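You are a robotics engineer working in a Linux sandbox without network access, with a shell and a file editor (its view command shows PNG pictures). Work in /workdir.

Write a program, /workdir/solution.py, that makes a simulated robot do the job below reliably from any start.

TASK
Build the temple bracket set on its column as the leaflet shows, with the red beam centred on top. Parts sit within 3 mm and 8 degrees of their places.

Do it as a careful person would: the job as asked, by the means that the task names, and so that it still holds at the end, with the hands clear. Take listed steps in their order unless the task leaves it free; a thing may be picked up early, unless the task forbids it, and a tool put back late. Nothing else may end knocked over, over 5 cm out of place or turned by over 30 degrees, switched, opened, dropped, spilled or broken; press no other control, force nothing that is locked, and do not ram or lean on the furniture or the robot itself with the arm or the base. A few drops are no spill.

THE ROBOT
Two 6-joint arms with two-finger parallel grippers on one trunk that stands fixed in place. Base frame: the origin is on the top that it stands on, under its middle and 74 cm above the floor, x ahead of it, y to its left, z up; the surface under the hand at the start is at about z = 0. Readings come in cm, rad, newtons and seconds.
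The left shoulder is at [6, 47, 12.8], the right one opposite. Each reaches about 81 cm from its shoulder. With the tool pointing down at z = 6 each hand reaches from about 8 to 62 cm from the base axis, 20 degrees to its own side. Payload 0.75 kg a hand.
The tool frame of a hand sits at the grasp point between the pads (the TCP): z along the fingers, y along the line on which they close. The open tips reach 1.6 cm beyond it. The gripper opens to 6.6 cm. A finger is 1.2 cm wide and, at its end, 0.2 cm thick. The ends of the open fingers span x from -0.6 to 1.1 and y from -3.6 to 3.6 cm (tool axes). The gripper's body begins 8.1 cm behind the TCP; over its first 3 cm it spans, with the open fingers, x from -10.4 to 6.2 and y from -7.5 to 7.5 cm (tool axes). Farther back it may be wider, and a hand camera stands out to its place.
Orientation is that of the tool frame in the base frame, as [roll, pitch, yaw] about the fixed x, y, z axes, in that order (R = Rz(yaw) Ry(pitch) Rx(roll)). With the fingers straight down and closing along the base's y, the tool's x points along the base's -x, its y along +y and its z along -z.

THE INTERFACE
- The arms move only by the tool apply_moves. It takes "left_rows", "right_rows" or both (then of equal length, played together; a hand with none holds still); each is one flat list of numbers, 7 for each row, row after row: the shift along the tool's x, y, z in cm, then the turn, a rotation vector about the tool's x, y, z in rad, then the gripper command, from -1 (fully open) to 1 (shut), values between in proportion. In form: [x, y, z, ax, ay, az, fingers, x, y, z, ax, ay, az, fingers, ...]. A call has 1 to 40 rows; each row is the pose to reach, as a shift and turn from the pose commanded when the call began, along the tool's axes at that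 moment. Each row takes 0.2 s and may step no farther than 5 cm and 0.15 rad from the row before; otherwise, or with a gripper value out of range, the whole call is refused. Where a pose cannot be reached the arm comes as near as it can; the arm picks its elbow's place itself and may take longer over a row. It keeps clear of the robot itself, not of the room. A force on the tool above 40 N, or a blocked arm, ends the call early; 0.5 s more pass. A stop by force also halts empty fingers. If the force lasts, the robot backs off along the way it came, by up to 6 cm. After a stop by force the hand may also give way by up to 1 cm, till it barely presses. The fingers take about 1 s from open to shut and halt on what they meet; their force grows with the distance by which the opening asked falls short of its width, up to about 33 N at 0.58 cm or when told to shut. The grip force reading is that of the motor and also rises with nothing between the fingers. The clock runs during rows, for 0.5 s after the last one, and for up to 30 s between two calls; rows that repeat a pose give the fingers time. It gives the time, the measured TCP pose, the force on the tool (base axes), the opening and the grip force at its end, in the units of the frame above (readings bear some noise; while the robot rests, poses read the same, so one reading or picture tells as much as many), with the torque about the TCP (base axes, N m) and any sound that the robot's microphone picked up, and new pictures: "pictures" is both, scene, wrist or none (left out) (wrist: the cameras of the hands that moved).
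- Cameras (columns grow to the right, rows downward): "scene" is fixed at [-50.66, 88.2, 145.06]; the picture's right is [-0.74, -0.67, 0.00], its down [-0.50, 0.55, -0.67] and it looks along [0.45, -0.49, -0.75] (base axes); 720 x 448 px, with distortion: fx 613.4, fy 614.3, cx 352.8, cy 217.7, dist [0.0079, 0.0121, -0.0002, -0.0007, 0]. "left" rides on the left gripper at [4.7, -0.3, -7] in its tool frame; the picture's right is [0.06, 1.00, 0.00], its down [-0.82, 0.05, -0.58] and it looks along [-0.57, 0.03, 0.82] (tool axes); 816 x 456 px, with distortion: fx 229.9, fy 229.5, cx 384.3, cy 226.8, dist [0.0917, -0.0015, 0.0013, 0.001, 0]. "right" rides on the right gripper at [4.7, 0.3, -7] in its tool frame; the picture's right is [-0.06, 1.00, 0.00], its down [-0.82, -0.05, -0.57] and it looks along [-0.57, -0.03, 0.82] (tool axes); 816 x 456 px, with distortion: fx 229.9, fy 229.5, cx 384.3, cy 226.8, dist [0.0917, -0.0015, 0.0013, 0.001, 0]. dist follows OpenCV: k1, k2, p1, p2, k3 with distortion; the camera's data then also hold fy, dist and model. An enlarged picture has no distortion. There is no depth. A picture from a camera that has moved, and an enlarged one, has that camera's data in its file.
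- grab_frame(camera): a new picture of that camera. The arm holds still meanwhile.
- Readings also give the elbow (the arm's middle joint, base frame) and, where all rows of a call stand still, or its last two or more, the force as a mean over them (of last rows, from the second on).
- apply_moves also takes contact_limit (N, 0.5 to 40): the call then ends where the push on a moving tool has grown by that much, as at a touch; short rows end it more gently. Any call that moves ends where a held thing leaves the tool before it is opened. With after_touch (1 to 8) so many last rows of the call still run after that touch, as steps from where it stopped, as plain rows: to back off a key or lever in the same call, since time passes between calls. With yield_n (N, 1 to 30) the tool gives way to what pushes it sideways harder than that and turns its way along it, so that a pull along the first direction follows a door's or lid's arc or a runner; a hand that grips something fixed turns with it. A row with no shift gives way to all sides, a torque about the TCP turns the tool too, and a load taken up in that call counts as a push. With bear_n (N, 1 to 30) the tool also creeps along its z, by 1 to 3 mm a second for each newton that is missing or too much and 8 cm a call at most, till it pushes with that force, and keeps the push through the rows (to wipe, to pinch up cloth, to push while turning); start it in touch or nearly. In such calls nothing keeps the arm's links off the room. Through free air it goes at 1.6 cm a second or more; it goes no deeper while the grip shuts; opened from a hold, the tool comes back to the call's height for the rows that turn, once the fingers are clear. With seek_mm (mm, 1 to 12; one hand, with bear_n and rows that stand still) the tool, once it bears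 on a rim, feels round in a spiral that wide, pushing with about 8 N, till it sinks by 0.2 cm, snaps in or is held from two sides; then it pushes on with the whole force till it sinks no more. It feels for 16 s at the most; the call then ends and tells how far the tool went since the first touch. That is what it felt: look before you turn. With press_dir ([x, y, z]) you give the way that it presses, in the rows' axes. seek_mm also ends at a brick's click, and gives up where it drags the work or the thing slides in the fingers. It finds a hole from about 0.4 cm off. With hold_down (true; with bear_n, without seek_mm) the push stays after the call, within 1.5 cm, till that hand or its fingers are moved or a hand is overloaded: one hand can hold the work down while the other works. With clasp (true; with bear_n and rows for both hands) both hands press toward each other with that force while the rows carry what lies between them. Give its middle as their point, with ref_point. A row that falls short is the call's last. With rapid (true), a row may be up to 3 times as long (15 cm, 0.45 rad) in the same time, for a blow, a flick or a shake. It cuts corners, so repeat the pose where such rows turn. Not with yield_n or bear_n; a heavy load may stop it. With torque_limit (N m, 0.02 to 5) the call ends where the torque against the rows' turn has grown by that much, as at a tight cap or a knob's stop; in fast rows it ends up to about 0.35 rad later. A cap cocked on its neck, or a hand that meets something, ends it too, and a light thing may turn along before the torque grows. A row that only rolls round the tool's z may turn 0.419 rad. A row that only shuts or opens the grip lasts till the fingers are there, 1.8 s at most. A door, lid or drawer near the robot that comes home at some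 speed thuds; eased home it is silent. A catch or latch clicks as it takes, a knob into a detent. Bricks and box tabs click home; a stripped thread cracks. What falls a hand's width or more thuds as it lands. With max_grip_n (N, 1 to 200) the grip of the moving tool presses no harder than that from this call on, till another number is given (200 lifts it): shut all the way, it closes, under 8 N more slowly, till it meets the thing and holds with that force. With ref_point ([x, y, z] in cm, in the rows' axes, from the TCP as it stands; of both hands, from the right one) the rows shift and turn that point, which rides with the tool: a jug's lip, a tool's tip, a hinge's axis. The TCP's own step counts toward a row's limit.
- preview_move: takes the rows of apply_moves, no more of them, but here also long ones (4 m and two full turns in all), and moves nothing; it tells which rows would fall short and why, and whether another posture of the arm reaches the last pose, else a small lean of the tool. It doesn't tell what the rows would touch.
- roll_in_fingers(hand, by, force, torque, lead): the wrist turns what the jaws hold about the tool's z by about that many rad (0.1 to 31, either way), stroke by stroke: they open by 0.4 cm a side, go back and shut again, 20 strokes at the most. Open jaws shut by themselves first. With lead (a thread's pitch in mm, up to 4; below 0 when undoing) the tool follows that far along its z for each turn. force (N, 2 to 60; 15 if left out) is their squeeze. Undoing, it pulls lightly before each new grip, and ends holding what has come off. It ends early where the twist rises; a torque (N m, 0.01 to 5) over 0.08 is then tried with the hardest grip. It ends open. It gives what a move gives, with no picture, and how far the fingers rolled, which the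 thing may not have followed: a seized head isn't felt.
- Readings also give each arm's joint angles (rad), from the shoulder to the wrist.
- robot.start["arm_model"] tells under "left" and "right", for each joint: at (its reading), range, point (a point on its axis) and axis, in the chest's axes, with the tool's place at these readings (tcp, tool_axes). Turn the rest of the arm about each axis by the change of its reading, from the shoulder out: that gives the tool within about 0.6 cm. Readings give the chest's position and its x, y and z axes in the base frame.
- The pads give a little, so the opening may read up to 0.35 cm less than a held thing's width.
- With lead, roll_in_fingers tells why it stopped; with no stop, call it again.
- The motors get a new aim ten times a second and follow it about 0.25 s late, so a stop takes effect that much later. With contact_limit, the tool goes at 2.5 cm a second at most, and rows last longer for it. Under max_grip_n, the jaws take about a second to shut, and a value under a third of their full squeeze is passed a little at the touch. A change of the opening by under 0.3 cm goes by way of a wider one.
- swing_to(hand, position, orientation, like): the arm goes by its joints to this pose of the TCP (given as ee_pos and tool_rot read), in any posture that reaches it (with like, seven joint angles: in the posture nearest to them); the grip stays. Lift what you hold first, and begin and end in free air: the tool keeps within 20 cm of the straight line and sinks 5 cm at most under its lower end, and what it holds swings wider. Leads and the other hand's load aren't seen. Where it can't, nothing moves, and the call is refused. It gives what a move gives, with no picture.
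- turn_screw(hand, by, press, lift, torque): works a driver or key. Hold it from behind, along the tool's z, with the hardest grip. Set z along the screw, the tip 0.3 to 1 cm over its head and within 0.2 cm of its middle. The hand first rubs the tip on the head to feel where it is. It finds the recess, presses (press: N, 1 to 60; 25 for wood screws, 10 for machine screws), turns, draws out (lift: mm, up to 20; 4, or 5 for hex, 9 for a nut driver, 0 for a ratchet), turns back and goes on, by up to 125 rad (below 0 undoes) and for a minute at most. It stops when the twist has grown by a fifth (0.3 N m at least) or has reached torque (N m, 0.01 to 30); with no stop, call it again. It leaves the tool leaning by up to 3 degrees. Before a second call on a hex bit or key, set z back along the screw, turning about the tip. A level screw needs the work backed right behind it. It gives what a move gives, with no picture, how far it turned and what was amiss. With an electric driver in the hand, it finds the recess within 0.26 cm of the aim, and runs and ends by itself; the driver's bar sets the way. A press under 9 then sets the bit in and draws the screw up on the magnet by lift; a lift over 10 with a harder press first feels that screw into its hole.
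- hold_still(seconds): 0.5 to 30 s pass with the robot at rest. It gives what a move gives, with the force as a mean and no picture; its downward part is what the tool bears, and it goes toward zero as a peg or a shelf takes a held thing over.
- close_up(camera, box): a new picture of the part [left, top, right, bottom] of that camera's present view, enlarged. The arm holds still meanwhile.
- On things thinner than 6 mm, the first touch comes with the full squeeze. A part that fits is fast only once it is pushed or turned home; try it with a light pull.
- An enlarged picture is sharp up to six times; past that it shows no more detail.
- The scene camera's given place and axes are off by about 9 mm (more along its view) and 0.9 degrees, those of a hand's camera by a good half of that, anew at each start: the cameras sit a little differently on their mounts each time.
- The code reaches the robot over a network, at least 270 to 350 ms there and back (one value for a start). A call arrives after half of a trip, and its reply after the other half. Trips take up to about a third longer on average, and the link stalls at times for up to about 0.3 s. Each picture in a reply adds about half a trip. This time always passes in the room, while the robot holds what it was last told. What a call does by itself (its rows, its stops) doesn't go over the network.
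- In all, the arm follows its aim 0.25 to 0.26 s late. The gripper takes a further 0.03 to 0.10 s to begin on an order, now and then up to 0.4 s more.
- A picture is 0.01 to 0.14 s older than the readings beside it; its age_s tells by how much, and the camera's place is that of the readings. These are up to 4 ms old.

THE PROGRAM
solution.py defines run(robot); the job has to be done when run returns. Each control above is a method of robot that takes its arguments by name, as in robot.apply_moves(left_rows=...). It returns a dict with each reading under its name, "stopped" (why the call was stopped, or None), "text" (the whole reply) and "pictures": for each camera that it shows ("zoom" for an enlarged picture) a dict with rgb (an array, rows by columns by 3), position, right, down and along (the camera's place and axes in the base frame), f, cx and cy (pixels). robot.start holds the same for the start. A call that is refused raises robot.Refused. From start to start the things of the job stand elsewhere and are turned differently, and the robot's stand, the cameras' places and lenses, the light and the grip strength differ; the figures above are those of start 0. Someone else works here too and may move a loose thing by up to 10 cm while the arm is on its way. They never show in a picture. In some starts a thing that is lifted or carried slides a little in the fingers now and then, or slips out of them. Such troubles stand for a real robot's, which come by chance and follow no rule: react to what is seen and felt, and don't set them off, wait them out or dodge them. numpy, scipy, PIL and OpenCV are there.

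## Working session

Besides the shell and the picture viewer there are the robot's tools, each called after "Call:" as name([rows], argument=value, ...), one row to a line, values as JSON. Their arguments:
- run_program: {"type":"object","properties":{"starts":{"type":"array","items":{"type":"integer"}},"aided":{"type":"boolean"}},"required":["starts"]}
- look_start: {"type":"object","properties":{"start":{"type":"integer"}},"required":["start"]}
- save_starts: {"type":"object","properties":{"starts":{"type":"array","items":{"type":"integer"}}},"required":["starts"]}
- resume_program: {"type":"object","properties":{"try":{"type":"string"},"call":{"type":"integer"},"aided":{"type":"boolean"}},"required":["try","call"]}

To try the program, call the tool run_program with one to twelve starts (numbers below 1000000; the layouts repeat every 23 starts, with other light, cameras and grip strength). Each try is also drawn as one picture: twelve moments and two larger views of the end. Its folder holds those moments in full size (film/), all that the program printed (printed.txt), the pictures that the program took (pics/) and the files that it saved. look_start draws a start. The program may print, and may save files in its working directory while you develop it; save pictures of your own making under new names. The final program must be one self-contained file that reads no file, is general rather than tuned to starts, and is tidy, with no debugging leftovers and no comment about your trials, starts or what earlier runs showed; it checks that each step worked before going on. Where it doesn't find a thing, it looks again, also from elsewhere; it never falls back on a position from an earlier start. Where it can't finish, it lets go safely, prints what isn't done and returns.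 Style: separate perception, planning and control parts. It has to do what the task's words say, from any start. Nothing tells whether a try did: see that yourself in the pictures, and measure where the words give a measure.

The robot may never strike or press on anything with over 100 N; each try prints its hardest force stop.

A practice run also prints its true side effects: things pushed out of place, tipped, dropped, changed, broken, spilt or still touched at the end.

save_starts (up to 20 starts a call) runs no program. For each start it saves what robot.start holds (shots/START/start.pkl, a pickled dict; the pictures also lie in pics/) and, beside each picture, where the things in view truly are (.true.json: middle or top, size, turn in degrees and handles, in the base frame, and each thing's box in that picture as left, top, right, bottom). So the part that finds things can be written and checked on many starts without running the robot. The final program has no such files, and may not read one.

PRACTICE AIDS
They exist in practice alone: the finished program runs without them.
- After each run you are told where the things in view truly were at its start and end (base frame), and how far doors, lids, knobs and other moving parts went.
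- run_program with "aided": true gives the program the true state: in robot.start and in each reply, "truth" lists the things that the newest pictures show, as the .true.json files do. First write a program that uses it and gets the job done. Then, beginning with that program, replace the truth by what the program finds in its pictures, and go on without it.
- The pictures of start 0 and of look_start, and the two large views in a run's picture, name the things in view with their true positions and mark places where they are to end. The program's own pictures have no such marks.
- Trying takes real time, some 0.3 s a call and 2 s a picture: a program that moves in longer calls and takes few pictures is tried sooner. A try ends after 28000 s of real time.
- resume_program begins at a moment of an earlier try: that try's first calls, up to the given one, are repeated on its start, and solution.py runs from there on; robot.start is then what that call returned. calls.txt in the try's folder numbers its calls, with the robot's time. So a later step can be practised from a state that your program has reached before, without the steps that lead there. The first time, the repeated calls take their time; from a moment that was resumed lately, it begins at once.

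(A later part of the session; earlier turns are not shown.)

```bash
cd /workdir && cat src/g_plan.py
```

```text
# ======================================================================
# Planning: clearance and paths
# ======================================================================

TABLE = Body(block((-50, 150), (-200, 200), (-20, 0)))
MAST = Body(Shape([Solid(round_taper([(5.5, 0), (5, 6)])),
                   Solid([(x - 0.26 * (z - 6), y, z) for x, y, z in round_taper([(3.5, 6), (3, 60)])]),
                   Solid(cuboid((-17, -8), (-5, 5), (64, 71)) + cuboid((-16, -11), (-2, 2), [58]))]))
BASE_SHAPE = Shape([Solid(round_taper([(10.5, 0), (10.5, 1.5)])), Solid(round_taper([(7, 0), (7, 8), (5.5, 16)]))])
BERTH_SHAPE = Shape([Solid(round_taper([(13, 0), (13, 5)])), Solid(round_taper([(10.5, 6), (5.5, 15)]))])
BASES = [Body(BASE_SHAPE, pose(SHOULDER[side] * (1, 1, 0))) for side in SIDES]
BERTHS = [Body(BERTH_SHAPE, base.pose) for base in BASES]  # within these the robot may refuse to go
HAND_SHAPE = Shape([Solid(cuboid(*box)) for box in HAND_BOXES])
LINK_SHAPE = block((-3.2, 3.2), (-4.2, 4.2), (-2, 33))


def grid(box, spacing):
    return cuboid(*(np.linspace(low, high, int((high - low) / spacing) + 2) for low, high in box))


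HAND_POINTS = np.array([point for box in HAND_BOXES for point in grid(box, 3.2)])


def finger_points(opening):
    sections = [(1.6, -0.3, 0.8, 0.2), (0.7, -0.55, 0.9, 0.55), (-0.2, -0.87, 1.07, 0.97),
                (-1.5, -1.4, 1.4, 1.55), (-3, -2.1, 2.1, 2.1), (-5, -2.9, 2.9, 2.3)]
    return np.array([(x, side * (opening / 2 + y), z) for z, back, front, outer in sections
                     for x in (back, front) for y in (0, outer) for side in (-1, 1)])


def link_bodies(side, joints):
    """The upper arm and the forearm."""
    waist = rot_z(joints[0])
    return [Body(LINK_SHAPE, pose(SHOULDER[side], waist @ rot_y(joints[1] + BEND))),
            Body(LINK_SHAPE, pose(links(side, [joints])[0][0], waist @ rot_y(joints[1] + joints[2])))]


def carry_all(frames, points):
    frames = np.asarray(frames)
    return points @ frames[:, :3, :3].transpose(0, 2, 1) + frames[:, None, :3, 3]


def clearance(points, obstacles, limit=4.0):
    flat = points.reshape(-1, 3)
    result = np.full(len(flat), limit)
    extent = cuboid(*((axis.min(), axis.max()) for axis in flat.T))
    for body in obstacles:
        into_body = inverse(body.pose)
        corners = carry(into_body, extent)
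        if (corners.min(0) < body.shape.high + limit).all() and (corners.max(0) > body.shape.low - limit).all():
            result = np.minimum(result, body.shape.distance(carry(into_body, flat), limit))
    return result.reshape(points.shape[:-1])


def arm_clearance(side, joints, spots, obstacles):
    """For rows of joint angles: the clearance of spots on the hand, then of the forearm and the upper arm."""
    elbows, wrists, _ = links(side, joints)
    upper = (elbows - SHOULDER[side])[:, None] / UPPER_ARM
    from_shoulder = spots - SHOULDER[side]
    beside = from_shoulder - upper * np.clip((from_shoulder * upper).sum(-1, keepdims=True), 0, UPPER_ARM)
    forearm = elbows[:, None] + np.linspace(0, 1, 7)[:, None] * (wrists - elbows)[:, None]
    bends = SHOULDER[side] + Rotation.from_euler("ZY", np.asarray(joints)[:, :2]).apply(UPPER_ARM * UP)
    return np.c_[np.minimum(clearance(spots, obstacles), length(beside) - 2.5),
                 clearance(forearm, obstacles, 8.0).min(1) - 4, clearance(bends, obstacles, 10.0) - 6]


def densify(path, step):
    """Joint angles along a path, no more than the step apart."""
    return np.concatenate([path[:1]] + [np.linspace(start, end, int(np.abs(end - start).max() / step) + 2)[1:]
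                                        for start, end in zip(path, path[1:])])


def detour(side, start, goal, share, boldness):
    """A random posture above the way from start to goal."""
    shares = np.clip(share + RANDOM.normal(0, 0.5 * boldness * RANDOM.random(), 6), -0.2, 1.2)
    joints = start + shares * (goal - start)
    tool = shifted(tool_at(side, joints), [*RANDOM.normal(0, 4 * boldness, 2), RANDOM.uniform(0, 22)])
    outward = rot_z(joints[0])[:, 0]
    for _ in range(30):
        tool = shifted(tool, -outward * (stretch(side, tool) > 57.5))
    return np.clip(np.r_[joints_for(side, tool)[:5], joints[5]], LOWEST, HIGHEST)


def find_path(arm, goal, obstacles):
    """Joint angles that lead to the goal well clear of everything, or None."""
    start, error, points = arm.joints, arm.error, arm.outline_points()
    marks = np.r_[points, [-HAND * UP] * 2]  # the wrist stands for the two links

    def spots_and_gaps(joints):
        spots = carry_all([moved(reading, error) for reading in links(arm.side, joints)[2]], marks)
        return spots, arm_clearance(arm.side, joints, spots[:, :-2], obstacles)

    ends, end_gaps = spots_and_gaps([start, goal])

    def shortfall(joints):
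        spots, gaps = spots_and_gaps(joints)
        needed = np.minimum(0.75 * end_gaps, end_gaps - 0.2)[:, None] + 0.12 * length(spots - ends[:, None])
        return (np.minimum(needed.min(0), 3.5) - gaps).max()

    def effort(path):
        return length(np.diff(path, axis=0) * (1.6, 1.6, 1.2, 1, 1, 0.8)).sum()

    least, best = 1.5, None
    for boldness in np.linspace(0.2, 2.4, 12):
        paths = [np.array([start, detour(arm.side, start, goal, 0.1, boldness),
                           detour(arm.side, start, goal, 0.9, boldness), goal]) for _ in range(24)]
        for path in sorted([np.array([start, goal])] + paths, key=effort):
            lack = shortfall(densify(path, 0.3))
            if lack < least:
                lack = shortfall(densify(path, 0.05))
            if lack <= 0:
                return path
            if lack < least:
                least, best = lack, path
    return best


# ======================================================================
# Planning: grasps, seats and places to pass a part on
# ======================================================================

PAD = np.array([0.25, 0, 1.0])  # the middle of the pads' grip, in the tool's frame
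HOPELESS = 100.0


@dataclass(eq=False)
class Grasp:
    tool: np.ndarray  # in the part's frame
    width: float
    cost: float
    builds: bool  # whether the camera sees enough of the joint to build with it

    @property
    def opening(self):
        """How far the fingers are open on their way around the part."""
        return min(self.width + 1.4, FULL_OPENING)


def grasps_of(kind):
    """Grips are (turn of the hand, place between the pads, width, cost, fit for building)."""
    if kind is SMALL_BLOCK:
        by_one_ear = [(0, (0, aside, 2.15), 0.59, 10, False) for aside in (-1.255, 1.255)]
        grips = [(0, (0, 0, 1.6), 3.1, 0, True), (np.pi / 2, (0, 0, 1), 3.1, 4, True)] + by_one_ear
    elif kind is LARGE_BLOCK:
        grips = [(turn, (0, 0, 1.6), 5.7, 0, True) for turn in (0, np.pi / 2)]
    else:
        building = {SHORT_REDDISH: [(2.1, 2.15, 0.3), (4.0, 1.7, 0)], SHORT_BLACK: [(2.1, 2.15, 0), (4.0, 1.7, 0.3)],
                    LONG_REDDISH: [(2.3, 1.6, 0)], LONG_BLACK: [(2.5, 1.7, 0), (3.4, 1.8, 0.3)],
                    BEAM: [(2.8, 1.2, 0)]}[kind]
        grips = [(0, (along, 0, height), 1.8, cost, True) for along, height, cost in building]
        grips += [(0, (along, 0, 1.3 if kind is BEAM else 1.6), 1.8, (along / 4) ** 2, False)
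                  for along in (-6.5, -4, -2.2, 4.5, 6.5) if abs(along) < kind.shape.high[0] - 2.4]
    best_lean = {LARGE_BLOCK: -0.45, SMALL_BLOCK: -0.1}.get(kind, 0)  # lets the camera see under a block
    return [Grasp(upright(0, 0, 0, turn + flip) @ pose(place, rot_y(lean) @ DOWN) @ pose(-PAD),
                  width, cost + ((lean - best_lean) / 0.4) ** 2, builds)
            for turn, place, width, cost, builds in grips
            for flip in (0, np.pi) for lean in np.radians(np.arange(-50, 51, 10))]


def righting_grasps_of(kind):
    """Grips on a part that has fallen over. A block is taken with the hand leaning toward its top,
    so that leaning the other way rights it. A long part is taken by whichever faces stand upright."""
    if kind.material == WOOD:
        height, width = 1.6 if kind is LARGE_BLOCK else 1.15, 2 * kind.shape.high[1]
        return [Grasp(upright(0, 0, height, turn) @ pose(rotation=rot_y(lean) @ DOWN) @ pose(-PAD),
                      width, 15 * abs(lean), False)
                for turn in np.arange(4) * np.pi / 2 for lean in np.radians(np.arange(-175, 181, 5))]
    height = min(kind.shape.high[2], ARM_HEIGHT)
    return [Grasp(upright(0, 0, height / 2, flip) @ pose((along, 0, 0), rot_x(roll) @ rot_y(lean) @ DOWN)
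                  @ pose(-PAD - (0, 0, 0.1)), height if roll else 1.8, (lean / 0.4) ** 2, False)
            for flip in (0, np.pi) for along in (-2.8, 2.8) for roll in (-np.pi / 2, 0, np.pi / 2)
            for lean in np.radians(np.arange(-40, 41, 10))]


GRASPS = {kind: grasps_of(kind) for kind in KINDS if kind is not COLUMN}
RIGHTING_GRASPS = {kind: righting_grasps_of(kind) for kind in GRASPS}


def grasps_at(kind, frame):
    return (RIGHTING_GRASPS if fallen(frame) else GRASPS)[kind]


def way_out(tool, rise):
    """The poses through which a hand leaves a part: up along the pads' faces, then back."""
    upward = UP - tool[2, 1] * tool[:3, 1]
    raised = shifted(tool, rise * upward)
    return raised, shifted(raised @ pose((0, 0, -5)), upward)


def pose_costs(arm, tools, openings, obstacles, rise):
    """How awkward each tool pose is, with the way out of it."""
    readings = [moved(tool, -error) for tool, error in zip(tools, arm.errors_at(tools))]
    spans = np.array([stretch(arm.side, shifted(reading, rise * UP)) for reading in readings])
    costs = HOPELESS + np.maximum(spans - 56, 0)
    possible = (spans < 59.6) & (np.array(tools)[:, 2, 2] < -0.5)
    for opening in set(openings):
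        chosen = np.flatnonzero(possible & (np.array(openings) == opening))
        if not chosen.size:
            continue
        truly, as_read = ([frame for index in chosen for frame in (poses[index], *way_out(poses[index], rise))]
                          for poses in (tools, readings))
        joints = np.array([joints_for(arm.side, reading) for reading in as_read])
        room = np.minimum(joints - LOWEST, HIGHEST - joints).reshape(len(chosen), -1).min(1)
        points = np.r_[finger_points(opening), HAND_POINTS]
        doubt = np.minimum(0.1 + 0.075 * np.r_[length(points - (0, 0, 1.6)), HAND, HAND], 1)
        gaps = arm_clearance(arm.side, joints, carry_all(truly, points), obstacles) / doubt
        gap = gaps.reshape(len(chosen), -1).min(1)
        berth = clearance(carry_all(readings, points)[chosen], BERTHS).min(1)
        costs[chosen] = (4 * ramp(spans[chosen], 56, 59.6) ** 2 + 5 * ramp(room, 0.15, 0) ** 2
                         + 12 * ramp(gap, 3, 0) ** 3 + 12 * ramp(berth, 1, -2) + 20 * ramp(room, 0, -0.3)
                         + HOPELESS * ((room < 0) | (gap < 0) | (berth < -2)))
    return costs


def pick_options(arm, kind, frame, obstacles, rolls=(0,)):
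    """For each grasp: the cost of taking the part with it, and the tool's pose for that.

    Beside a wall the hand may come in rolled; the part then mostly rights itself between the pads.
    """
    grasps = grasps_at(kind, frame)
    tools = [frame @ grasp.tool @ pose(PAD, rot_x(roll)) @ pose(-PAD) for roll in rolls for grasp in grasps]
    openings = [grasp.opening - 0.2 for grasp in grasps] * len(rolls)
    costs = pose_costs(arm, tools, openings, obstacles, 2.5).reshape(len(rolls), -1)
    costs += 14 * np.abs(rolls)[:, None] + [grasp.cost for grasp in grasps]
    return costs.min(0), [tools[roll * len(grasps) + index] for index, roll in enumerate(costs.argmin(0))]


def place_costs(arm, kind, frame, grasps, obstacles, rise):
    """Costs of setting a part down, for each of the alike poses and each grasp."""
    tools = [target @ grasp.tool for target in alike_poses(kind, frame) for grasp in grasps]
    openings = [grasp.width + 0.6 for grasp in grasps] * (len(tools) // len(grasps))
    return pose_costs(arm, tools, openings, obstacles, rise).reshape(-1, len(grasps))


def hand_end(grasp):
    """Toward which end of a long part the hand holds it: 1 or -1."""
    return np.sign(carry(grasp.tool, PAD)[0])


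def lap_course(end, height):
    """A black arm's pose over its seat on the way in: shifted and tilted toward the end in the hand."""
    along = np.interp(height, (0.4, 0.95, 1.0, 2.3), (0, -0.06, 0.22, 0.43))
    return pose((end * along, 0, height), rot_y(0.12 * end * ramp(height, 0.3, 1.0)))


def building_costs(arm, step, seat, grasps, obstacles, headroom):
    """Costs of building a part in, for each of the alike poses and each grasp."""
    costs = place_costs(arm, step.kind, seat, grasps, obstacles, step.entry + headroom)
    if step.kind.material == BLACK:
        entering = [replace(grasp, tool=lap_course(hand_end(grasp), step.entry) @ grasp.tool) for grasp in grasps]
        costs = np.maximum(costs, place_costs(arm, step.kind, seat, entering, obstacles, headroom))
    return costs


def viewpoint(arms, point, obstacles, covers):
    """An arm, and a pose from which its camera sees a point past the covers."""
    options = []
    spots = point + np.array(cuboid((-1.5, 1.5), (-1.5, 1.5), [0.5]))
    for arm in arms:
        heading = np.arctan2(*(point - SHOULDER[arm.side])[1::-1])
        whims = RANDOM.normal(size=(500, 4)) * np.linspace(0, 1.6, 500)[:, None]
        tools = [pose(point, rot_z(heading) @ rot([0.3 * aside, 0.5 * outward, 0]) @ rot_z(spin) @ DOWN)
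                 @ pose((2, 0, min(4 * nearer - 17, -9))) for aside, outward, spin, nearer in whims]
        costs = (whims ** 2).sum(1) + pose_costs(arm, tools, [FULL_OPENING] * len(tools), obstacles, 0)
        costs += 50 * ramp(clearance(carry_all(tools, arm.outline_points()), obstacles, 7.0).min(1), 7, 0) ** 2
        for index in np.argsort(costs)[:150]:
            eye = carry(tools[index], arm.camera.local[:3, 3])
            options.append((costs[index] + 20 * np.mean(cast(covers, eye, spots - eye)[0] < 1), arm, tools[index]))
    return min(options, key=lambda option: option[0])


def seat_of(step, built):
    """Where a step's part fits the parts built so far as they really sit."""
    def implied(number):
        return built[number].pose @ inverse(STEPS[number].place) @ step.place

    nominal = implied(0)
    offset = offset_from(implied(step.base), nominal)
    if step.kind is SMALL_BLOCK:
        return moved(nominal, np.r_[nominal[:3, :3] @ offset[:3], 0, 0, offset[5]])
    if step.across:
        along = np.array([(inverse(step.place) @ STEPS[number].place)[0, 3] for number in step.across])
        aside = np.array([offset_from(built[number].pose, nominal)[1] for number in step.across])
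        offset[1] = aside.mean()
        offset[5] = (along @ aside + offset[5]) / (along @ along + 1)
    if step.along:
        offset[0] = np.mean([offset_from(built[number].pose, nominal)[0] for number in step.along])
    return nominal @ upright(*offset[:3], offset[5] - np.clip(offset[5], -0.003, 0.003))


@dataclass
class Move:
    """A part is taken by an arm. If there is a spot, it is to be set down there."""
    cost: float
    arm: object
    part: Part
    grasp: Grasp
    tool: np.ndarray  # in the part's frame, as the hand comes in
    spot: np.ndarray = None
    uses: int = 0  # how often the hand has tried to go on with this grip


class Planner:
    """Chooses how a part gets to its seat, given what stands where."""

    def __init__(self, arms, fixed, parts, step, seat):
        self.arms, self.fixed, self.parts, self.kind = arms, fixed, parts, step.kind
        self.centre = (seat @ inverse(step.place))[:2, 3]
        grasps = GRASPS[self.kind]
        unfit = np.array([HOPELESS * (not grasp.builds) for grasp in grasps])
        self.building = {arm: building_costs(arm, step, seat, grasps, fixed, 2).min(0) + unfit for arm in arms}

    def around(self, part):
        return self.fixed + [other for other in self.parts if other is not part]

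    def plan(self, parts, whim):
        """The best move for any one of the parts. The whim stirs the costs, to try other ways."""
        parts = [part for part in parts if fallen(part.pose)] or parts
        takings = {}
        for part, arm in itertools.product(parts, self.arms):
            costs, tools = pick_options(arm, self.kind, part.pose, self.around(part))
            if 4 < costs.min() < 1.3 * HOPELESS:
                costs, tools = pick_options(arm, self.kind, part.pose, self.around(part), (0, -0.17, 0.17, -0.34, 0.34))
            if len(parts) > 1:  # those in the way go first
                costs += 10 * ramp(length(part.pose[:2, 3] - self.centre), 10, 22)
            takings[part, arm] = costs + whim * RANDOM.random(len(costs)), tools
        best = min((self.cheapest(part, arm, *taking, self.further(arm, part.pose))
                    for (part, arm), taking in takings.items()), key=lambda move: move.cost)
        floor = min(costs.min() for costs, _ in takings.values()) + min(map(min, self.building.values()))
        if best.cost < floor + 6:
            return best
        part = min(takings, key=lambda key: takings[key][0].min())[0]
        for relay in self.relays(part, {arm: takings[part, arm] for arm in self.arms}, whim):
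            best = min(best, relay, key=lambda move: move.cost)
            if best.cost < floor + 4:
                break
        return best

    def cheapest(self, part, arm, costs, tools, further, spot=None):
        grasps, index = grasps_at(self.kind, part.pose), np.argmin(costs + further)
        while costs[index] < HOPELESS and arm.refuses(tools[index], grasps[index].opening):
            costs[index] += HOPELESS
            index = np.argmin(costs + further)
        return Move((costs + further)[index], arm, part, grasps[index], inverse(part.pose) @ tools[index], spot)

    def further(self, arm, frame):
        return 0 if fallen(frame) else self.building[arm]

    def onward(self, spot, around):
        """The cost of going on with a part that has been set down at a spot."""
        return min((pick_options(arm, self.kind, spot, around)[0] + self.further(arm, spot)).min() for arm in self.arms)

    def relays(self, part, takings, whim):
        """Moves to free spots from which the part can be built in."""
        around = self.around(part)
        givers = [arm for arm, (costs, _) in takings.items() if costs.min() < HOPELESS]
        for crowding, spot in self.free_spots(around, givers) if givers else []:
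            onward = self.onward(spot, around)
            for arm in givers if onward < HOPELESS else []:
                setting = place_costs(arm, self.kind, spot, GRASPS[self.kind], around, 4).min(0)
                yield self.cheapest(part, arm, *takings[arm],
                                    setting + onward + crowding + 3 + whim * RANDOM.random(), spot)

    def spot_for_held(self, arm):
        """Where the part in a hand is best set down, as nearly upright as the hand can lean."""
        hanging = DOWN @ arm.held.local[:3, :3]
        axis = np.cross(hanging[:, 2], UP)
        tilt = np.arctan2(length(axis), hanging[2, 2])
        righting = min(tilt, 0.7) if self.kind.material == WOOD else tilt * (not arm.holds_sideways())
        rest = resting(self.kind.shape, rot(axis * righting / (length(axis) + 1e-9)) @ hanging)
        around, options = self.around(arm.held), []
        for crowding, stand in self.free_spots(around, [arm]):
            for spot in (stand @ rest, stand @ upright(0, 0, 0, np.pi) @ rest):
                options.append((crowding + place_costs(arm, self.kind, spot, [arm.grasp()], around, 4).min(), spot))
        cost, spot = min(sorted(options, key=lambda option: option[0])[:16],
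                         key=lambda option: option[0] + 0.5 * min(self.onward(option[1], around), HOPELESS))
        return spot if cost < HOPELESS else None

    def handover(self, giver):
        """A pose in the air for a part held sideways, and the move by which the other hand takes it there."""
        part, taker = giver.held, next(arm for arm in self.arms if arm is not giver)
        frames = [upright(*RANDOM.uniform((12, -12, 7, 0), (46, 12, 30, 2 * np.pi)))
                  @ pose(rotation=rot_x(RANDOM.choice((-1, 1)) * RANDOM.uniform(0.7, 0.87))) for _ in range(1200)]
        frames = [frame for frame in frames if frame[:2, 2] @ SHOULDER[taker.side][:2] > 22]
        tools = [frame @ inverse(part.local) for frame in frames]
        costs = pose_costs(giver, tools, [FULL_OPENING] * len(tools), self.around(part), 3)
        costs += 0.1 * np.array(frames)[:, 2, 3]
        costs += HOPELESS * (clearance(carry_all(tools, giver.outline_points()), self.around(part)).min(1) < 3)
        grasps = [grasp for grasp in GRASPS[self.kind] if not grasp.builds]
        options = []
        for index in np.argsort(costs)[:25]:
            hand = [Body(body.shape, tools[index] @ inverse(giver.tool.pose) @ body.pose)
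                    for body in (giver.tool, *giver.fingers)]
            taking = pose_costs(taker, [frames[index] @ grasp.tool for grasp in grasps], [4.0] * len(grasps),
                                self.around(part) + hand, 3) + [grasp.cost for grasp in grasps]
            grasp = grasps[taking.argmin()]
            options.append((frames[index], Move(costs[index] + taking.min(), taker, part, grasp, grasp.tool)))
        return min(options, key=lambda option: option[1].cost)

    def free_spots(self, around, givers, count=30):
        """Varied poses on the table, with room around them and near to a giver and a builder."""
        shape = self.kind.shape
        spots = np.array([upright(x, y, 0, yaw) for x in np.arange(8, 54, 2.5) for y in np.arange(-45, 25, 2.5)
                          for yaw in np.arange(0, self.kind.period - 0.01, np.pi / 12)])
        footprint = np.array(grid([*zip(shape.low[:2], shape.high[:2]), (1.5, 1.5)], 2.5))[::2]
        gaps = clearance(carry_all(spots, footprint), [body for body in around if body is not TABLE]).min(1)
        crowding = 4 * ramp(gaps, 4, 1) ** 2 + HOPELESS * (gaps < 1.2)

        def strain(arm):
            away = spots[:, :2, 3] - SHOULDER[arm.side][:2]
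            lengthwise = np.abs((away * spots[:, :2, 0]).sum(1)) / length(away)
            return (np.maximum(length(away) - 47 - 6 * lengthwise, 0) / 5) ** 2 + 4 * ramp(length(away), 32, 18)

        rank = (crowding + np.min([strain(arm) for arm in givers], axis=0)
                + np.min([strain(arm) + self.building[arm].min() for arm in self.arms], axis=0))
        order = np.argsort(rank + RANDOM.random(len(rank)))[:count]
        return [(crowding[index], spots[index]) for index in order if rank[index] < HOPELESS]
```

```bash
cd /workdir && cat src/i_watch.py
```

```text
# ======================================================================
# Perception: keeping track of the bench
# ======================================================================

NEEDED = {kind: sum(step.kind is kind for step in STEPS) for kind in KINDS}
BENCH_LOW, BENCH_HIGH = np.array([0.0, -84.0]), np.array([76.0, 42.0])
FAR_BENCH = cuboid((20, 75), (-90, 30), [0])

# Likely errors along and about a part's own axes.
UNKNOWN_SEAT = np.array([0.25, 0.12, 0.45, 0.04, 0.06, 0.05])
SIDE_VIEW = np.array([0.6, 0.6, 0.3, 0.012, 0.012, 0.05])
TILTED = np.array([0.2, 0.2, 0.2, 0.03, 0.03, 0.02])
ASKEW = np.array([0.4, 0.4, 0.4, 0.15, 0.1, 0.1])
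ASTRAY = np.array([0.6, 0.6, 0.3, 0.02, 0.02, 0.02])

# How far a held part is likely to shift about the pads, and how far it may slip, in the tool's axes.
IN_GRIP = np.array([0.06, 0.04, 0.05, 0.012, 0.025, 0.012])
SLIPPED = np.array([0.5, 0.1, 0.4, 0.03, 0.15, 0.04])


def play_of(kind):
    """How far a part can shift once it is built in."""
    if kind is LARGE_BLOCK:
        return np.array([0.03, 0.03, 0.01, 0.006, 0.006, 0.02])
    if kind is SMALL_BLOCK:
        return np.array([0.03, 0.03, 0.015, 0.006, 0.006, 0.04])
    return np.array([0.08, 0.04, 0.015, 0.008, 0.008, 0.012])


class Bench:
    """What stands where, as the cameras show it."""

    def __init__(self, robot, arms):
        self.robot, self.arms = robot, arms
        lens = robot.start["pictures"]["scene"]
        self.scene = Body(None, camera_pose(lens))
        self.scene_view = Picture(lens, self.scene)
        self.loose, self.built, self.room = [], [], []
        self.glimpsed = {}  # parts that may be there, each with how sure it is
        self.left_end = 10.0
        self.side_camera = None  # the scene camera, swinging about the column
        self.side_view = None  # its latest picture

    def fixed(self):
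        """What must not be touched. Left of the kit, the bench is taken to be full of other things."""
        self.left_end = max([self.left_end] + [part.corners[:, 1].max() for part in self.loose])
        return [TABLE, MAST, *BASES, Body(CLUTTER, pose((0, self.left_end, 0))), *self.room, *self.built]

    def unbuilt(self):
        return [kind for kind in KINDS if any(step.kind is kind for step in STEPS[len(self.built):])]

    def missing(self):
        present = [part.kind for part in self.loose + self.built + [arm.held for arm in self.arms if arm.held]]
        return [kind for kind in KINDS for _ in range(present.count(kind), NEEDED[kind])]

    def vacant(self, part):
        """Whether a part could lie there: on the bench, short of its cluttered end, and not in another one."""
        on_bench = (BENCH_LOW - 3 < part.middle[:2]).all() and (part.middle[:2] < BENCH_HIGH - 5).all()
        return on_bench and not any(overlap(part, other) for other in self.loose + self.built)

    def suspects(self):
        """Glimpses that may be missing parts, the likeliest first."""
        missing = self.missing()
        return distinct({part: sureness for part, sureness in self.glimpsed.items()
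                         if part.kind in missing and self.vacant(part)}, 0.18)

    def scene_picture(self, points, camera=None):
        pixels = np.clip(self.scene_view.project(np.array(points)), 0, self.scene_view.size)
        return enlarged(self.robot, "scene", camera or self.scene, [*pixels.min(0), *pixels.max(0)])

    def robot_bodies(self):
        return [MAST, *BASES, *(body for arm in self.arms for body in arm.bodies())]

    def survey(self):
        """Looks the bench over with the scene camera."""
        self.glimpsed = {}
        covers = self.robot_bodies() + self.built + self.room[:1]
        for first in np.linspace(BENCH_LOW[1], BENCH_HIGH[1] - 42, 4):
            picture = self.scene_picture(cuboid((BENCH_LOW[0], BENCH_HIGH[0]), (first, first + 42), [0]))
            low, high = (BENCH_LOW[0] - 4, first - 8), (BENCH_HIGH[0], first + 50)
            self.glimpsed |= find_parts(picture, self.unbuilt(), low, high, covers=covers)

    def adopt(self, part):
        may_have_fallen = self.built and part.middle[1] < self.left_end + 4
        if part.kind in self.missing() and self.vacant(part) and (may_have_fallen or not fallen(part.pose)):
            self.loose.append(part)

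    def forget(self, part):
        if part in self.loose:
            self.loose.remove(part)

    def measure_leaflet(self):
        """Finds the leaflet and the wall behind it. The wall to the right is taken to be near for the time being."""
        leaflet = find_leaflet(self.scene_picture(FAR_BENCH))
        self.room = [leaflet, Body(WALL, pose((leaflet.pose[0, 3] + LEAFLET_DEPTH, 0, 0))), side_wall(NEAREST_WALL)]

    def right_end(self):
        return min([0.0] + [part.corners[:, 1].min() for part in self.loose])

    def measure_wall(self):
        nearest = min(NEAREST_WALL, self.right_end() - 1.5)
        self.room[2] = find_wall(self.scene_picture(FAR_BENCH), nearest, self.robot_bodies())

    def wall_too_near(self):
        return self.right_end() < self.room[2].pose[1, 3] - 1

    def recentre(self, arm):
        """Shifts all that the scene camera has placed so that it agrees with an arm's readings."""
        shift = -arm.error[:3] * (1, 1, 0)
        for body in {self.scene, arm.tool, *self.loose, *self.glimpsed, *self.room[:2]}:
            body.local = shifted(body.local, shift)
        arm.errors_seen.clear()
        arm.confirm()

    def calibrate(self, arm):
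        """Finds where the hand's camera sits, from the outline of the fingers."""
        picture, sigma = arm.look(0.2, 0.75), np.array([0.3, 0.3, 0.5, 0.005, 0.005, 0.005])
        for _ in range(4):
            matches = best_fit([picture], arm.fingers, {arm.camera: sigma}, tries=120, enough=1).values()
            if all(match.holds(0.92) for match in matches):
                break
        return all(match.holds(0.75) for match in matches)

    def scan(self, arm, centre, radius, reach=2.5, sought=None):
        """Looks for parts around a place with a hand's camera. Those that lie within reach of where
        they were known to be tell where the hand is. A sought part that is not there is given up."""
        picture = arm.look(0, 0.75)
        covers = arm.fingers + self.built
        doubt = np.array([0, 0, 0.6, 0.04, 0.04, 0])
        found = find_parts(picture, self.unbuilt(), centre[:2] - radius, centre[:2] + radius, doubt, covers,
                           [sought] if sought else [])
        self.glimpsed |= {Part(part.kind, part.pose): sureness for part, sureness in found.items()}
        known = {part for part in found for old in self.loose if part.kind is old.kind and apart(part, old) < reach}
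        parts = distinct({part: sureness + 0.25 * (part in known) for part, sureness in found.items()}, 0.8)
        if parts:
            freedom = {part: in_own_axes(part.pose, SLIDE) for part in parts}
            freedom[arm.tool] = np.array([0.05, 0.05, 0.5, 0.035, 0.035, 0.005])
            matches = best_fit([picture], parts, freedom, covers, tries=4)
            parts = [part for part in parts if matches[part].holds()]
        pairs = {}
        for part, old in sorted(itertools.product(parts, self.loose), key=lambda pair: apart(*pair)):
            if part.kind is old.kind and apart(part, old) < reach and part not in pairs and old not in pairs.values():
                pairs[part] = old
        unmoved = {part: old for part, old in pairs.items() if length(turn_between(part, old)[:2]) < 0.1}
        if unmoved:
            register([arm.tool, *parts], unmoved)
            arm.confirm()
        if sought and sought not in pairs.values() and (parts or not self.sight(arm, sought, 0.8)):
            self.forget(sought)
        for part, old in pairs.items():
            if part in unmoved or old is sought:
                old.local = nearest_alike(old.kind, part.pose, old.pose)
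        for part in parts:
            self.adopt(part)
        return bool(pairs)

    def rummage(self, arm, kind, centre):
        """Looks around a point for a part that leans on others or lies on top of them."""
        picture, known = arm.look(), self.built + self.loose
        best_fit([picture], known, {arm.tool: np.maximum(arm.doubt, TILTED)}, arm.fingers)
        pictures = [picture, self.side_picture(self.built)]
        for part in distinct(find_askew(pictures, kind, centre, self.robot_bodies() + known), 0.78):
            part.askew = True
            self.adopt(part)

    def sight(self, arm, part, share=0.6):
        """Finds the hand's pose over a part that it is about to take."""
        if part.rides_on(self.built[0]):
            return self.sight_structure(arm, part, play_of(part.kind), UNKNOWN_SEAT)
        others = [other for other in self.loose if other is not part and apart(other, part) < 14]
        picture, covers = arm.look(), self.robot_bodies() + self.built
        freedom = {arm.tool: np.maximum(arm.doubt, TILTED / 2) * (2 if part.parent else 1), part: ASKEW * part.askew}
        before = {node: node.local for node in freedom}
        for widening in (1, 2):
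            best_fit([picture], [part], scaled(freedom, widening), covers, 8 * widening ** 2)
            if fit([picture], [part], scaled(freedom, 0.5), covers + others)[part].holds(share):
                arm.confirm()
                return True
            restore(before)
        return False

    def sight_held(self, arm):
        """Finds the held part's pose in the hand."""
        part = arm.held
        play, wide_play = grip_plays(part)
        return settle([arm.look()], [part], {part: play}, {part: (wide_play, [part])}, arm.fingers)[part].holds(0.5)

    def side_picture(self, bodies):
        """A picture of the structure from the scene camera, whose pose is fitted to the bodies."""
        column = self.built[0].pose
        if not self.side_camera:
            self.side_camera = Body(None, self.scene.local)
            self.side_camera.attach(Body(None, column))
        self.side_view = self.scene_picture(carry(column, round_taper([(9, 0), (13, 21)])), self.side_camera)
        pivot = self.side_camera.parent
        settle([self.side_view], bodies, {pivot: SIDE_VIEW / 6}, {pivot: (SIDE_VIEW, self.built)}, self.robot_bodies())
        return self.side_view

    def tipped_since(self, side_view, held):
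        return movement(side_view, self.side_view, self.built[2:], self.robot_bodies() + [held]) > 0.95

    def sight_structure(self, arm, part, play, wide_play, free_error=None):
        """Finds the hand's pose at the structure, and that of a part on or over it, from above and from the side.

        Parts that follow the hand would pass for a change of its error, were it not held to the free error.
        """
        bodies, pictures = [*self.built, part], [arm.look()]
        freedom = {arm.tool: arm.doubt, **{old: play_of(old.kind) for old in self.built[1:]}, part: play}
        before = {node: node.local for node in freedom}
        for doubt in (np.maximum(arm.doubt, TILTED), ASTRAY, ASTRAY):
            matches = settle(pictures, bodies, freedom, {arm.tool: (doubt, self.built)}, arm.fingers)
            if overall([matches[old] for old in self.built]).holds(0.55):
                break
            restore(before)
        else:
            self.find_structure()
            return False
        pictures.append(self.side_picture(bodies))
        freedom |= {self.side_camera.parent: SIDE_VIEW / 6, arm.tool: np.minimum(arm.doubt, TILTED / 3)}
        arm.tool.expected = None if free_error is None else moved(arm.reading, free_error)
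        matches = settle(pictures, bodies, freedom, {part: (wide_play, [part])}, self.robot_bodies())
        arm.confirm()
        return matches[part].holds(0.5)

    def find_structure(self):
        """Finds the structure with the scene camera, in case it has been moved."""
        column, covers = self.built[0], self.robot_bodies()
        picture, before = self.scene_picture(carry(column.pose, round_taper([(19, 0), (22, 20)]))), column.local
        matches = settle([picture], self.built, {column: 2 * SLIDE}, {}, covers)
        for _ in range(150):
            if overall(matches.values()).holds(0.7, 40):
                break
            column.local = before @ upright(*RANDOM.uniform(-11, 11, 2), 0, RANDOM.normal(0, 0.3))
            fit([picture], self.built, {column: 4 * SLIDE}, covers)
            matches = fit([picture], self.built, {column: SLIDE}, covers)
        if not overall(matches.values()).holds(0.7, 40) or unlikeness(column.local, before) < 1:
            column.local = before
        else:
            self.side_camera = None


def grip_plays(part):
    """How far a held part is likely to have shifted, and how far it may have slipped."""
    lengthwise = np.array([0.2 * (part.kind is BEAM), 0, 0, 0, 0, 0])  # its ends are out of sight when it is taken
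    wedged = np.array([0, 0, 0, 0.1 * (part.kind is SMALL_BLOCK), 0, 0])
    return in_own_axes(part.local, IN_GRIP) + lengthwise, in_own_axes(part.local, SLIPPED + wedged)


def apart(first, second):
    return length((first.middle - second.middle)[:2])


def turn_between(first, second):
    return difference(second.pose, nearest_alike(first.kind, first.pose, second.pose))[3:]


def register(bodies, pairs):
    """Turns and shifts bodies together so that the new poses in the pairs agree with the old ones."""
    turns = np.array([turn_between(new, old)[2] for new, old in pairs.items()])
    turns = turns[np.abs(turns) < 0.15]
    change = upright(0, 0, 0, np.median(turns) if turns.size else 0)
    change[:2, 3] = np.median([old.middle - carry(change, new.middle) for new, old in pairs.items()], axis=0)[:2]
    for body in bodies:
        body.local = change @ body.local
```

```bash
cd /workdir && cat src/b_kit.py; cat dev.py; cat devlayer.py
```

```text
# ======================================================================
# The kit. A part's origin is the middle of its underside, and its x axis
# runs along its length or its channel.
# ======================================================================

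COLUMN_TOP = 7.8
LARGE_FLOOR = 2.0
SMALL_FLOOR = 1.3
ARM_HEIGHT = 2.6
INNER_PEG = 5.34
OUTER_PEG = 9.04
FOOT = np.array([7.02, 5.22, 1.75])


def column_shape():
    return Shape([
        Solid(cuboid((-FOOT[0], FOOT[0]), (-FOOT[1], FOOT[1]), (0, FOOT[2])), STONE),
        Solid(round_taper([(2.8, FOOT[2]), (3.2, 2.64), (2.95, 2.82)]), RED),
        Solid(round_taper([(2.42, 2.7), (2.42, 6.92), (2.12, COLUMN_TOP)]), RED),
        Solid(square_taper([(0.8, COLUMN_TOP), (0.8, 8.65), (0.7, 9.0)]), WOOD)])


def large_block_shape():
    ears = [Solid(cuboid((i * 0.96, i * 2.85), (j * 0.96, j * 2.85), (LARGE_FLOOR, 3.5)), WOOD)
            for i in (-1, 1) for j in (-1, 1)]
    levels = [(2.1, 0), (2.5, 0.63), (2.85, 1.37), (2.85, LARGE_FLOOR)]
    return Shape([Solid(square_taper(levels), WOOD)] + ears)


def small_block_shape():
    ears = [Solid(cuboid((-1.55, 1.55), (j * 0.96, j * 1.55), (SMALL_FLOOR, 2.3)), WOOD)
            for j in (-1, 1)]
    levels = [(1.18, 0), (1.55, 0.76), (1.55, SMALL_FLOOR)]
    return Shape([Solid(square_taper(levels), WOOD)] + ears)


def arm_shape(half_length, material, pegs):
    """Reddish arms are notched from above, black ones from below."""
    def rim(x, z, chamfer):
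        narrow = 0.9 - abs(chamfer)
        return cuboid([x], (-narrow, narrow), [z]) + cuboid([x], (-0.9, 0.9), [z + chamfer])

    notch, chamfer = 0.95, 0.15
    underside = [(notch, 0)] + [(half_length - back, z) for back, z in
                                [(3, 0), (1.85, 0.07), (0.9, 0.36), (0.3, 0.8), (0, 1.4)]]
    solids = [Solid(sum((rim(i * x, z, chamfer) + rim(i * x, ARM_HEIGHT, -chamfer)
                         for x, z in underside), []), material) for i in (-1, 1)]
    outer = (0, chamfer) if material == REDDISH else (ARM_HEIGHT, -chamfer)
    bridge = sum((rim(x, *outer) + rim(x, ARM_HEIGHT / 2, 0) for x in (-notch, notch)), [])
    peg = [(0.4, ARM_HEIGHT), (0.4, ARM_HEIGHT + 0.38), (0.28, ARM_HEIGHT + 0.6)]
    return Shape(solids + [Solid(bridge, material)] + [Solid(square_taper(peg, x), WOOD) for x in pegs])


def beam_shape():
    profile = [(0.77, 0), (0.895, 0.12), (0.895, 1.75), (0.64, 2.22), (0.28, 2.41)]
    return Shape([
        Solid([point for y, z in profile for point in cuboid(span, (-y, y), [z])], material)
        for span, material in [((-11.33, 11.33), RED), ((-12, -11.33), GOLD), ((11.33, 12), GOLD)]])


@dataclass(eq=False)
class Kind:
    name: str
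    shape: Shape
    material: int
    period: float = np.pi  # the turn after which it looks the same
    falls: tuple = ((np.pi / 2, 0, 0),)  # the turns after which it lies still when it has fallen over


COLUMN = Kind("column", column_shape(), RED, np.pi, ())
LARGE_BLOCK = Kind("large block", large_block_shape(), WOOD, np.pi / 2, ((np.pi, 0, 0), (np.pi / 2, 0, 0), (1, 0, 0)))
SMALL_BLOCK = Kind("small block", small_block_shape(), WOOD, np.pi,
                   ((np.pi, 0, 0), (np.pi / 2, 0, 0), (0, np.pi / 2, 0), (1.12, 0, 0), (0, 1.12, 0)))
SHORT_REDDISH = Kind("short reddish arm", arm_shape(6.8, REDDISH, (-INNER_PEG, INNER_PEG)), REDDISH)
SHORT_BLACK = Kind("short black arm", arm_shape(6.8, BLACK, (-INNER_PEG, INNER_PEG)), BLACK)
LONG_REDDISH = Kind("long reddish arm", arm_shape(10.6, REDDISH, (-OUTER_PEG, OUTER_PEG)), REDDISH)
LONG_BLACK = Kind("long black arm", arm_shape(10.0, BLACK, (0,)), BLACK)
BEAM = Kind("red beam", beam_shape(), RED)
KINDS = [COLUMN, BEAM, LONG_REDDISH, LONG_BLACK, LARGE_BLOCK, SHORT_REDDISH, SHORT_BLACK, SMALL_BLOCK]


class Part(Body):
    askew = False  # whether it leans on other things, so that the table tells nothing of its pose

    def __init__(self, kind, local, parent=None):
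        super().__init__(kind.shape, local, parent)
        self.kind = kind

    @property
    def corners(self):
        return carry(self.pose, self.shape.corners)

    @property
    def middle(self):
        return carry(self.pose, self.shape.middle)


def fallen(frame):
    return tilt_of(frame) > 0.8


def alike_poses(kind, frame):
    return [frame @ upright(0, 0, 0, turn) for turn in np.arange(0, 6.2, kind.period)]


def nearest_alike(kind, frame, other):
    return min(alike_poses(kind, frame), key=lambda alike: length(difference(alike, other)[3:]))


@dataclass(eq=False)
class Step:
    """One part of the leaflet. Steps refer to each other by their numbers; the column is 0."""
    kind: Kind
    place: np.ndarray  # in the column's frame
    base: int  # the step whose part it moves with
    entry: float  # height over its place at which it begins to engage
    across: tuple = ()  # steps whose channels or notches must take it
    along: tuple = ()  # steps between which it must be centred lengthwise


def leaflet_steps():
    short = COLUMN_TOP + LARGE_FLOOR
    lower = short + ARM_HEIGHT
    long = lower + SMALL_FLOOR
    upper = long + ARM_HEIGHT
    cross = np.pi / 2
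    return [
        Step(COLUMN, np.eye(4), 0, 0),
        Step(LARGE_BLOCK, upright(0, 0, COLUMN_TOP, 0), 0, 1.2),
        Step(SHORT_REDDISH, upright(0, 0, short, 0), 1, 1.5),
        Step(SHORT_BLACK, upright(0, 0, short, cross), 1, ARM_HEIGHT, across=(1,)),
        Step(SMALL_BLOCK, upright(0, INNER_PEG, lower, cross), 3, 0.6),
        Step(SMALL_BLOCK, upright(0, -INNER_PEG, lower, cross), 3, 0.6),
        Step(SMALL_BLOCK, upright(INNER_PEG, 0, lower, 0), 2, 0.6),
        Step(SMALL_BLOCK, upright(-INNER_PEG, 0, lower, 0), 2, 0.6),
        Step(LONG_REDDISH, upright(0, 0, long, 0), 1, 1.0, across=(6, 7), along=(4, 5)),
        Step(LONG_BLACK, upright(0, 0, long, cross), 1, ARM_HEIGHT, across=(4, 5), along=(2,)),
        Step(SMALL_BLOCK, upright(0, 0, upper, 0), 9, 0.6),
        Step(SMALL_BLOCK, upright(OUTER_PEG, 0, upper, 0), 8, 0.6),
        Step(SMALL_BLOCK, upright(-OUTER_PEG, 0, upper, 0), 8, 0.6),
        Step(BEAM, upright(0, 0, upper + SMALL_FLOOR, 0), 8, 1.0, across=(10, 11, 12), along=(0, 10))]


STEPS = leaflet_steps()


def finger_shape(side):
    """A finger as the hand's camera sees it, from its pad. Only its end is known exactly."""
    def section(z, back, front, inner, outer):
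        return [(back, side * inner, z), (back, side * outer, z),
                (front, side * inner, z), (front, side * outer, z)]

    middle = section(-1, -1.155, 1.22, 0.25, 1.34)
    return Shape([
        Solid(section(1.5, -0.25, 0.75, 0, 0.16) + middle, BLACK),
        Solid(section(-1, -1.25, 1.3, 0.15, 1.45) + section(-6.5, -3.5, 2.7, 0.6, 4.2))])


FINGERS = {side: finger_shape(side) for side in (-1, 1)}

# The hand behind the fingers: rail, wrist, camera bracket and camera.
HAND_BOXES = [((-2, 2), (-7.6, 7.6), (-10.3, -7.3)), ((-3.6, 3), (-3, 3), (-22, -10.3)),
              ((-11.2, -3.6), (-2.2, 2.2), (-14.4, -10.4)), ((2, 6.3), (-1, 1), (-9.4, -7.2))]


"""dev helpers: loads the production sources"""
import glob,json,pickle,time,sys,os
for _f in sorted(glob.glob('/workdir/src/*.py')): exec(compile(open(_f).read(),_f,'exec'))
from mont import mont
from plot_layouts import load
np.set_printoptions(precision=2,suppress=True,linewidth=170)
NAMES={'stone-footed column':COLUMN,'large bearing block':LARGE_BLOCK,'small bearing block':SMALL_BLOCK,'short reddish arm':SHORT_REDDISH,'short black arm':SHORT_BLACK,'long reddish arm':LONG_REDDISH,'long black arm':LONG_BLACK,'eave beam':BEAM}
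def true_parts(s): return [Part(NAMES[t['name']],upright(*t['centre'][:2],0,np.radians(t['yaw']))) for t in load(s%23) if t['name'] in NAMES]
def campose(p): return pose(p['position'],Rotation.from_matrix(np.array([p['right'],p['down'],p['along']]).T).as_matrix())
def loaddata(f):
    d=json.load(open(f[:-3]+'json'));d['rgb']=cv2.imread(f)[...,::-1];return d
def loadpic(f):
    d=loaddata(f);return Picture(d,Body(None,campose(d)))
def draw(pic,bodies,covers=(),k=1,spacing=4,gamma=.75):
    im=np.ascontiguousarray((255*(pic.rgb[...,::-1]/255.)**gamma).astype(np.uint8))
    im=cv2.resize(im,None,fx=k,fy=k,interpolation=cv2.INTER_CUBIC)
    if bodies:
        o=Outline(pic,bodies,spacing,covers);off,w=o.candidates(5);ok=(w*(abs(off)<1.5)).max(1)>.15
        for p,c,g in zip((o.pixels+.5)*k-.5,o.contrast,ok): cv2.circle(im,(int(p[0]*16),int(p[1]*16)),13,((0,255,0) if c else (255,160,0)) if g else ((255,0,255) if c else (200,0,0)),-1,cv2.LINE_AA,4)
    return im
import io
class _U(pickle.Unpickler):
    def persistent_load(s,p):
        if p[0] in('rgb','robot'): return None
        o=globals()[p[0]]
        return o if len(p)==1 else (o[p[1]].shape if p[0]=='KINDS' else o[p[1]])
    def find_class(s,m,n): return globals()[n] if n in globals() and not m.startswith(('numpy','scipy','builtins')) else super().find_class(m,n)
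class Run:
    def __init__(s,name):
        s.dir=glob.glob(f'/workdir/runs/{name}')[0];s.D=pickle.load(open(s.dir+'/dev.pkl','rb'))
        s.files=sorted(glob.glob(s.dir+'/pics/*zoom.png'),key=lambda f:int(os.path.basename(f).split('_')[0]))
    def fill(s,p): p.rgb=cv2.imread(s.files[p.number])[...,::-1].astype(np.float32);return p
    def fit(s,i,post=1):
        a,k=_U(io.BytesIO(s.D['fits'][i][post])).load();[s.fill(p) for p in a[0]];return a,k
    def find(s,i):
        a,k,r=_U(io.BytesIO(s.D['pics'][i])).load();s.fill(a[0]);return a,k,r
    def state(s,c): return _U(io.BytesIO(s.D['states'][c])).load()
class Refused(Exception): pass
class Replay:
    """robot that hands out the logged pictures"""
    Refused=Refused
    def __init__(s,run,n): s.run,s.n=run,n
    def close_up(s,camera,box):
        s.n+=1;return {'pictures':{'zoom':loaddata(s.run.files[s.n-1])}}
def sight(R,i):
    c,n,b=R.D['sights'][i];bench,a=_U(io.BytesIO(b)).load();bench.robot=Replay(R,n);return c,n,bench,a
def events(R):
    """log lines with the index of the last sight before them"""
    k=-1;out=[]
    for l in open(R.dir+'/log.txt'):
        if '   off [' in l: k+=1
        elif any(w in l for w in('LINEUP','DELIB','DIP','INSERT','INSPECT')): out.append((k,l.split(None,2)[2].strip()))
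    return out
def blocked_cases(R):
    E=events(R)
    for i,(k,l) in enumerate(E):
        if l.startswith('DELIB'):
            j=E[i+2][0];yield 'blocked',j-2,j-1
            j=E[i+3][0];yield 'in',j-1,j
def findargs(R,i):
    a,k,r=R.find(i);d=dict(doubt=0.,covers=(),hints=());d.update(zip('picture kinds low high doubt covers hints'.split(),a));d.update(k);return d
Shape.__getattr__=lambda s,n:(s.low+s.high)/2 if n=='middle' else object.__getattribute__(s,n)
def wrap(a,p=2*np.pi): return (a+p/2)%p-p/2


# ---------------- dev layer (never in the final program) ----------------
import pickle, time, traceback, io, os
_L=open('log.txt','w');_S={'t':0,'n':0,'fits':[],'calls':0,'pics':[],'B':None}
def _log(*a): _L.write('%6.1f c%d '%(_S['t'],_S['calls'])+' '.join(map(str,a))+'\n');_L.flush()
def _v(v): return '['+' '.join('%.2f'%x for x in v[:3])+'|'+' '.join('%.1f'%np.degrees(x) for x in v[3:])+']'
def _nm(b): return ''.join(w[0] for w in b.kind.name.split()) if hasattr(b,'kind') else 'x'
_SH={id(o):(n,) for n,o in list(globals().items()) if isinstance(o,(Shape,Kind)) or (isinstance(o,type) and o.__module__==Body.__module__)}
_SH.update({id(k.shape):('KINDS',i) for i,k in enumerate(KINDS)});_SH.update({id(v):('FINGERS',k) for k,v in FINGERS.items()})
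class _P(pickle.Pickler):
    def persistent_id(s,o):
        if id(o) in _SH: return _SH[id(o)]
        if isinstance(o,np.ndarray) and o.size>100000: return ('rgb',)
        if isinstance(o,_Robot): return ('robot',)
def _dump(o):
    b=io.BytesIO();_P(b).dump(o);return b.getvalue()
class _Robot:
    def __init__(s,r): s.r=r;s.start=r.start;s.Refused=r.Refused
    def __getattr__(s,n):
        def f(**k):
            try: r=getattr(s.r,n)(**k)
            except s.Refused as e: _log('REFUSED',n,e);raise
            if 'out of reach' in r['text'] and n!='preview_move': _log('ANCHOR')
            _S['calls']+=1;_S['t']=r.get('t',_S['t'])
            if r.get('stopped') or 'ound' in r['text']: _log('REPLY',r.get('stopped'),[l for l in r['text'].split('\n') if 'ound' in l])
            if r.get('truth'): _S['truth']=r['truth']
            return r
        return f
def _wrap(owner,name,after=None,before=None):
    f=owner[name] if isinstance(owner,dict) else getattr(owner,name)
    def g(*a,**k):
        if before: before(*a,**k)
        r=f(*a,**k)
        if after: after(r,*a,**k)
        return r
    owner.__setitem__(name,g) if isinstance(owner,dict) else setattr(owner,name,g)
def _pic(r,robot,name,*a): r.number=_S['n'];r.name=name;_S['n']+=1
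_wrap(globals(),'enlarged',_pic)
def _bf0(*a,**k): _S['pre']=_dump((a,k));_S['t0']=time.process_time()
def _bf1(r,*a,**k):
    _log(' fit%d'%len(_S['fits']),'p',*[p.number for p in a[0]],' '.join('%s %d:%.2f'%(_nm(b),m.samples,m.border) for b,m in r.items() if m.samples or b is a[1][-1]),'%.1fs'%(time.process_time()-_S['t0']))
    _S['fits'].append((_S['pre'],_dump((a,k))))
_wrap(globals(),'best_fit',_bf1,_bf0)
def _fp(r,*a,**k):
    _log(' find%d'%len(_S['pics']),'p',a[0].number,'; '.join('%s %.2f (%.1f %.1f %.0f t%.0f)'%(_nm(p),s,*p.pose[:2,3],np.degrees(yaw_of(p.pose)),np.degrees(tilt_of(p.pose))) for p in distinct(r,.55) for s in [r[p]]));_S['pics'].append(_dump((a,k,r)))
_wrap(globals(),'find_parts',_fp)
def _ss(r,s,arm,part,*a,**k):
    st=STEPS[min(len(s.built),len(STEPS)-1)];seat=seat_of(st,s.built)
    o=min((offset_from(part.pose,f) for f in alike_poses(part.kind,seat)),key=lambda o:abs(o[5]))
    _log('   off',_v(o),'err',_v(arm.error),*(('slip',_v(difference(part.local,part.expected))) if arm.held else ()))
_wrap(Bench,'sight_structure',_ss)
_wrap(Bench,'sight',lambda r,s,arm,part,*a:_log('   sight',r,'tool',_v(offset_from(arm.tool.pose,part.pose@_S['move'].tool)),'err',_v(arm.error)))
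_wrap(Bench,'measure_wall',lambda r,s:_log('room',[b.pose[:2,3].round(1).tolist() for b in s.room[:3]],len(s.room)))
def _tk(s,m):
    _S['move']=m;g=m.grasp.tool
    _log('TAKE',m.arm.side,_nm(m.part),m.part.pose[:3,3].round(1),'tilt %.0f'%np.degrees(tilt_of(m.part.pose)),'cost %.1f lean %.0f roll %.0f at'%(m.cost,np.degrees(np.arcsin(g[2,0])),np.degrees(length(difference(m.tool,g)[3:]))),carry(g,PAD).round(1),'spot',None if m.spot is None else m.spot[:2,3])
_wrap(Builder,'take',lambda r,s,m:_log('  opening',m.arm.opening),_tk)
_wrap(Builder,'insert',None,lambda s,arm,step,*a:_log('INSERT',STEPS.index(step),arm.side))
_wrap(Builder,'set_down',None,lambda s,arm,*a:_log('SETDOWN',arm.side))
_wrap(Builder,'inspect',lambda r,s,arm,step:_log('INSPECT',STEPS.index(step),True,_v(offset_from(s.bench.built[-1].pose,s.bench.built[0].pose@step.place))))
_wrap(Joining,'line_up',None,lambda s,l,p:_log('LINEUP %.2f'%l,p))
_wrap(Builder,'hand_over',None,lambda s,arm,*a:_log('HANDOVER',arm.side))
_wrap(Joining,'dips_past',lambda r,s,l:_log('DIP %.2f'%l,r))
_wrap(Lapping,'slide_to_cheek',lambda r,s:_log('SLID',_v(s.offset())))
_wrap(Builder,'advance',None,lambda s,*a:_S.setdefault('states',{}).__setitem__(_S['calls'],_dump(s)))
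_wrap(Arm,'turn_joints',lambda r,s,t:_S.setdefault('moves',[]).append(dict(c=_S['calls'],side=s.side,before=_S['jb'],after=s.joints,cmd=joints_for(s.side,s.command),turn=t,way=np.sign(t),slack=s.slack.copy(),held=_nm(s.held))),lambda s,t:_S.__setitem__('jb',s.joints))
_wrap(Bench,'sight_structure',None,lambda s,*a:_S.setdefault('sights',[]).append((_S['calls'],_S['n'],_dump((s,a)))))
_wrap(Arm,'confirm',lambda r,s:_S.setdefault('seen',[]).append(dict(c=_S['calls'],side=s.side,joints=s.joints,err=s.error,held=bool(s.held))))
_wrap(Setback,'__init__',None,lambda s,*a:_log('SETBACK',*a))
_run=run
def run(robot):
    try: _run(_Robot(robot))
    except Exception: _log(traceback.format_exc());print(traceback.format_exc()[-900:])
    finally:
        _log('END cpu %.0f'%time.process_time());pickle.dump({k:_S.get(k) for k in('fits','pics','states','moves','seen','sights')},open('dev.pkl','wb'))
def _fa(r,*a):
    _log('ASKEW%d'%len(_S['pics']),'p',a[0][0].number,_nm(Part(a[1],np.eye(4))),'; '.join('%.2f %s t%.0f'%(s,p.middle.round(1),np.degrees(tilt_of(p.pose))) for p,s in r.items()));_S['pics'].append(_dump((a,{},r)))
_wrap(globals(),'find_askew',_fa)
_wrap(Builder,'look_at',None,lambda s,p,*a:_log('LOOK',p.round(1),[_nm(Part(k,np.eye(4))) for k in s.bench.missing()]))
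```

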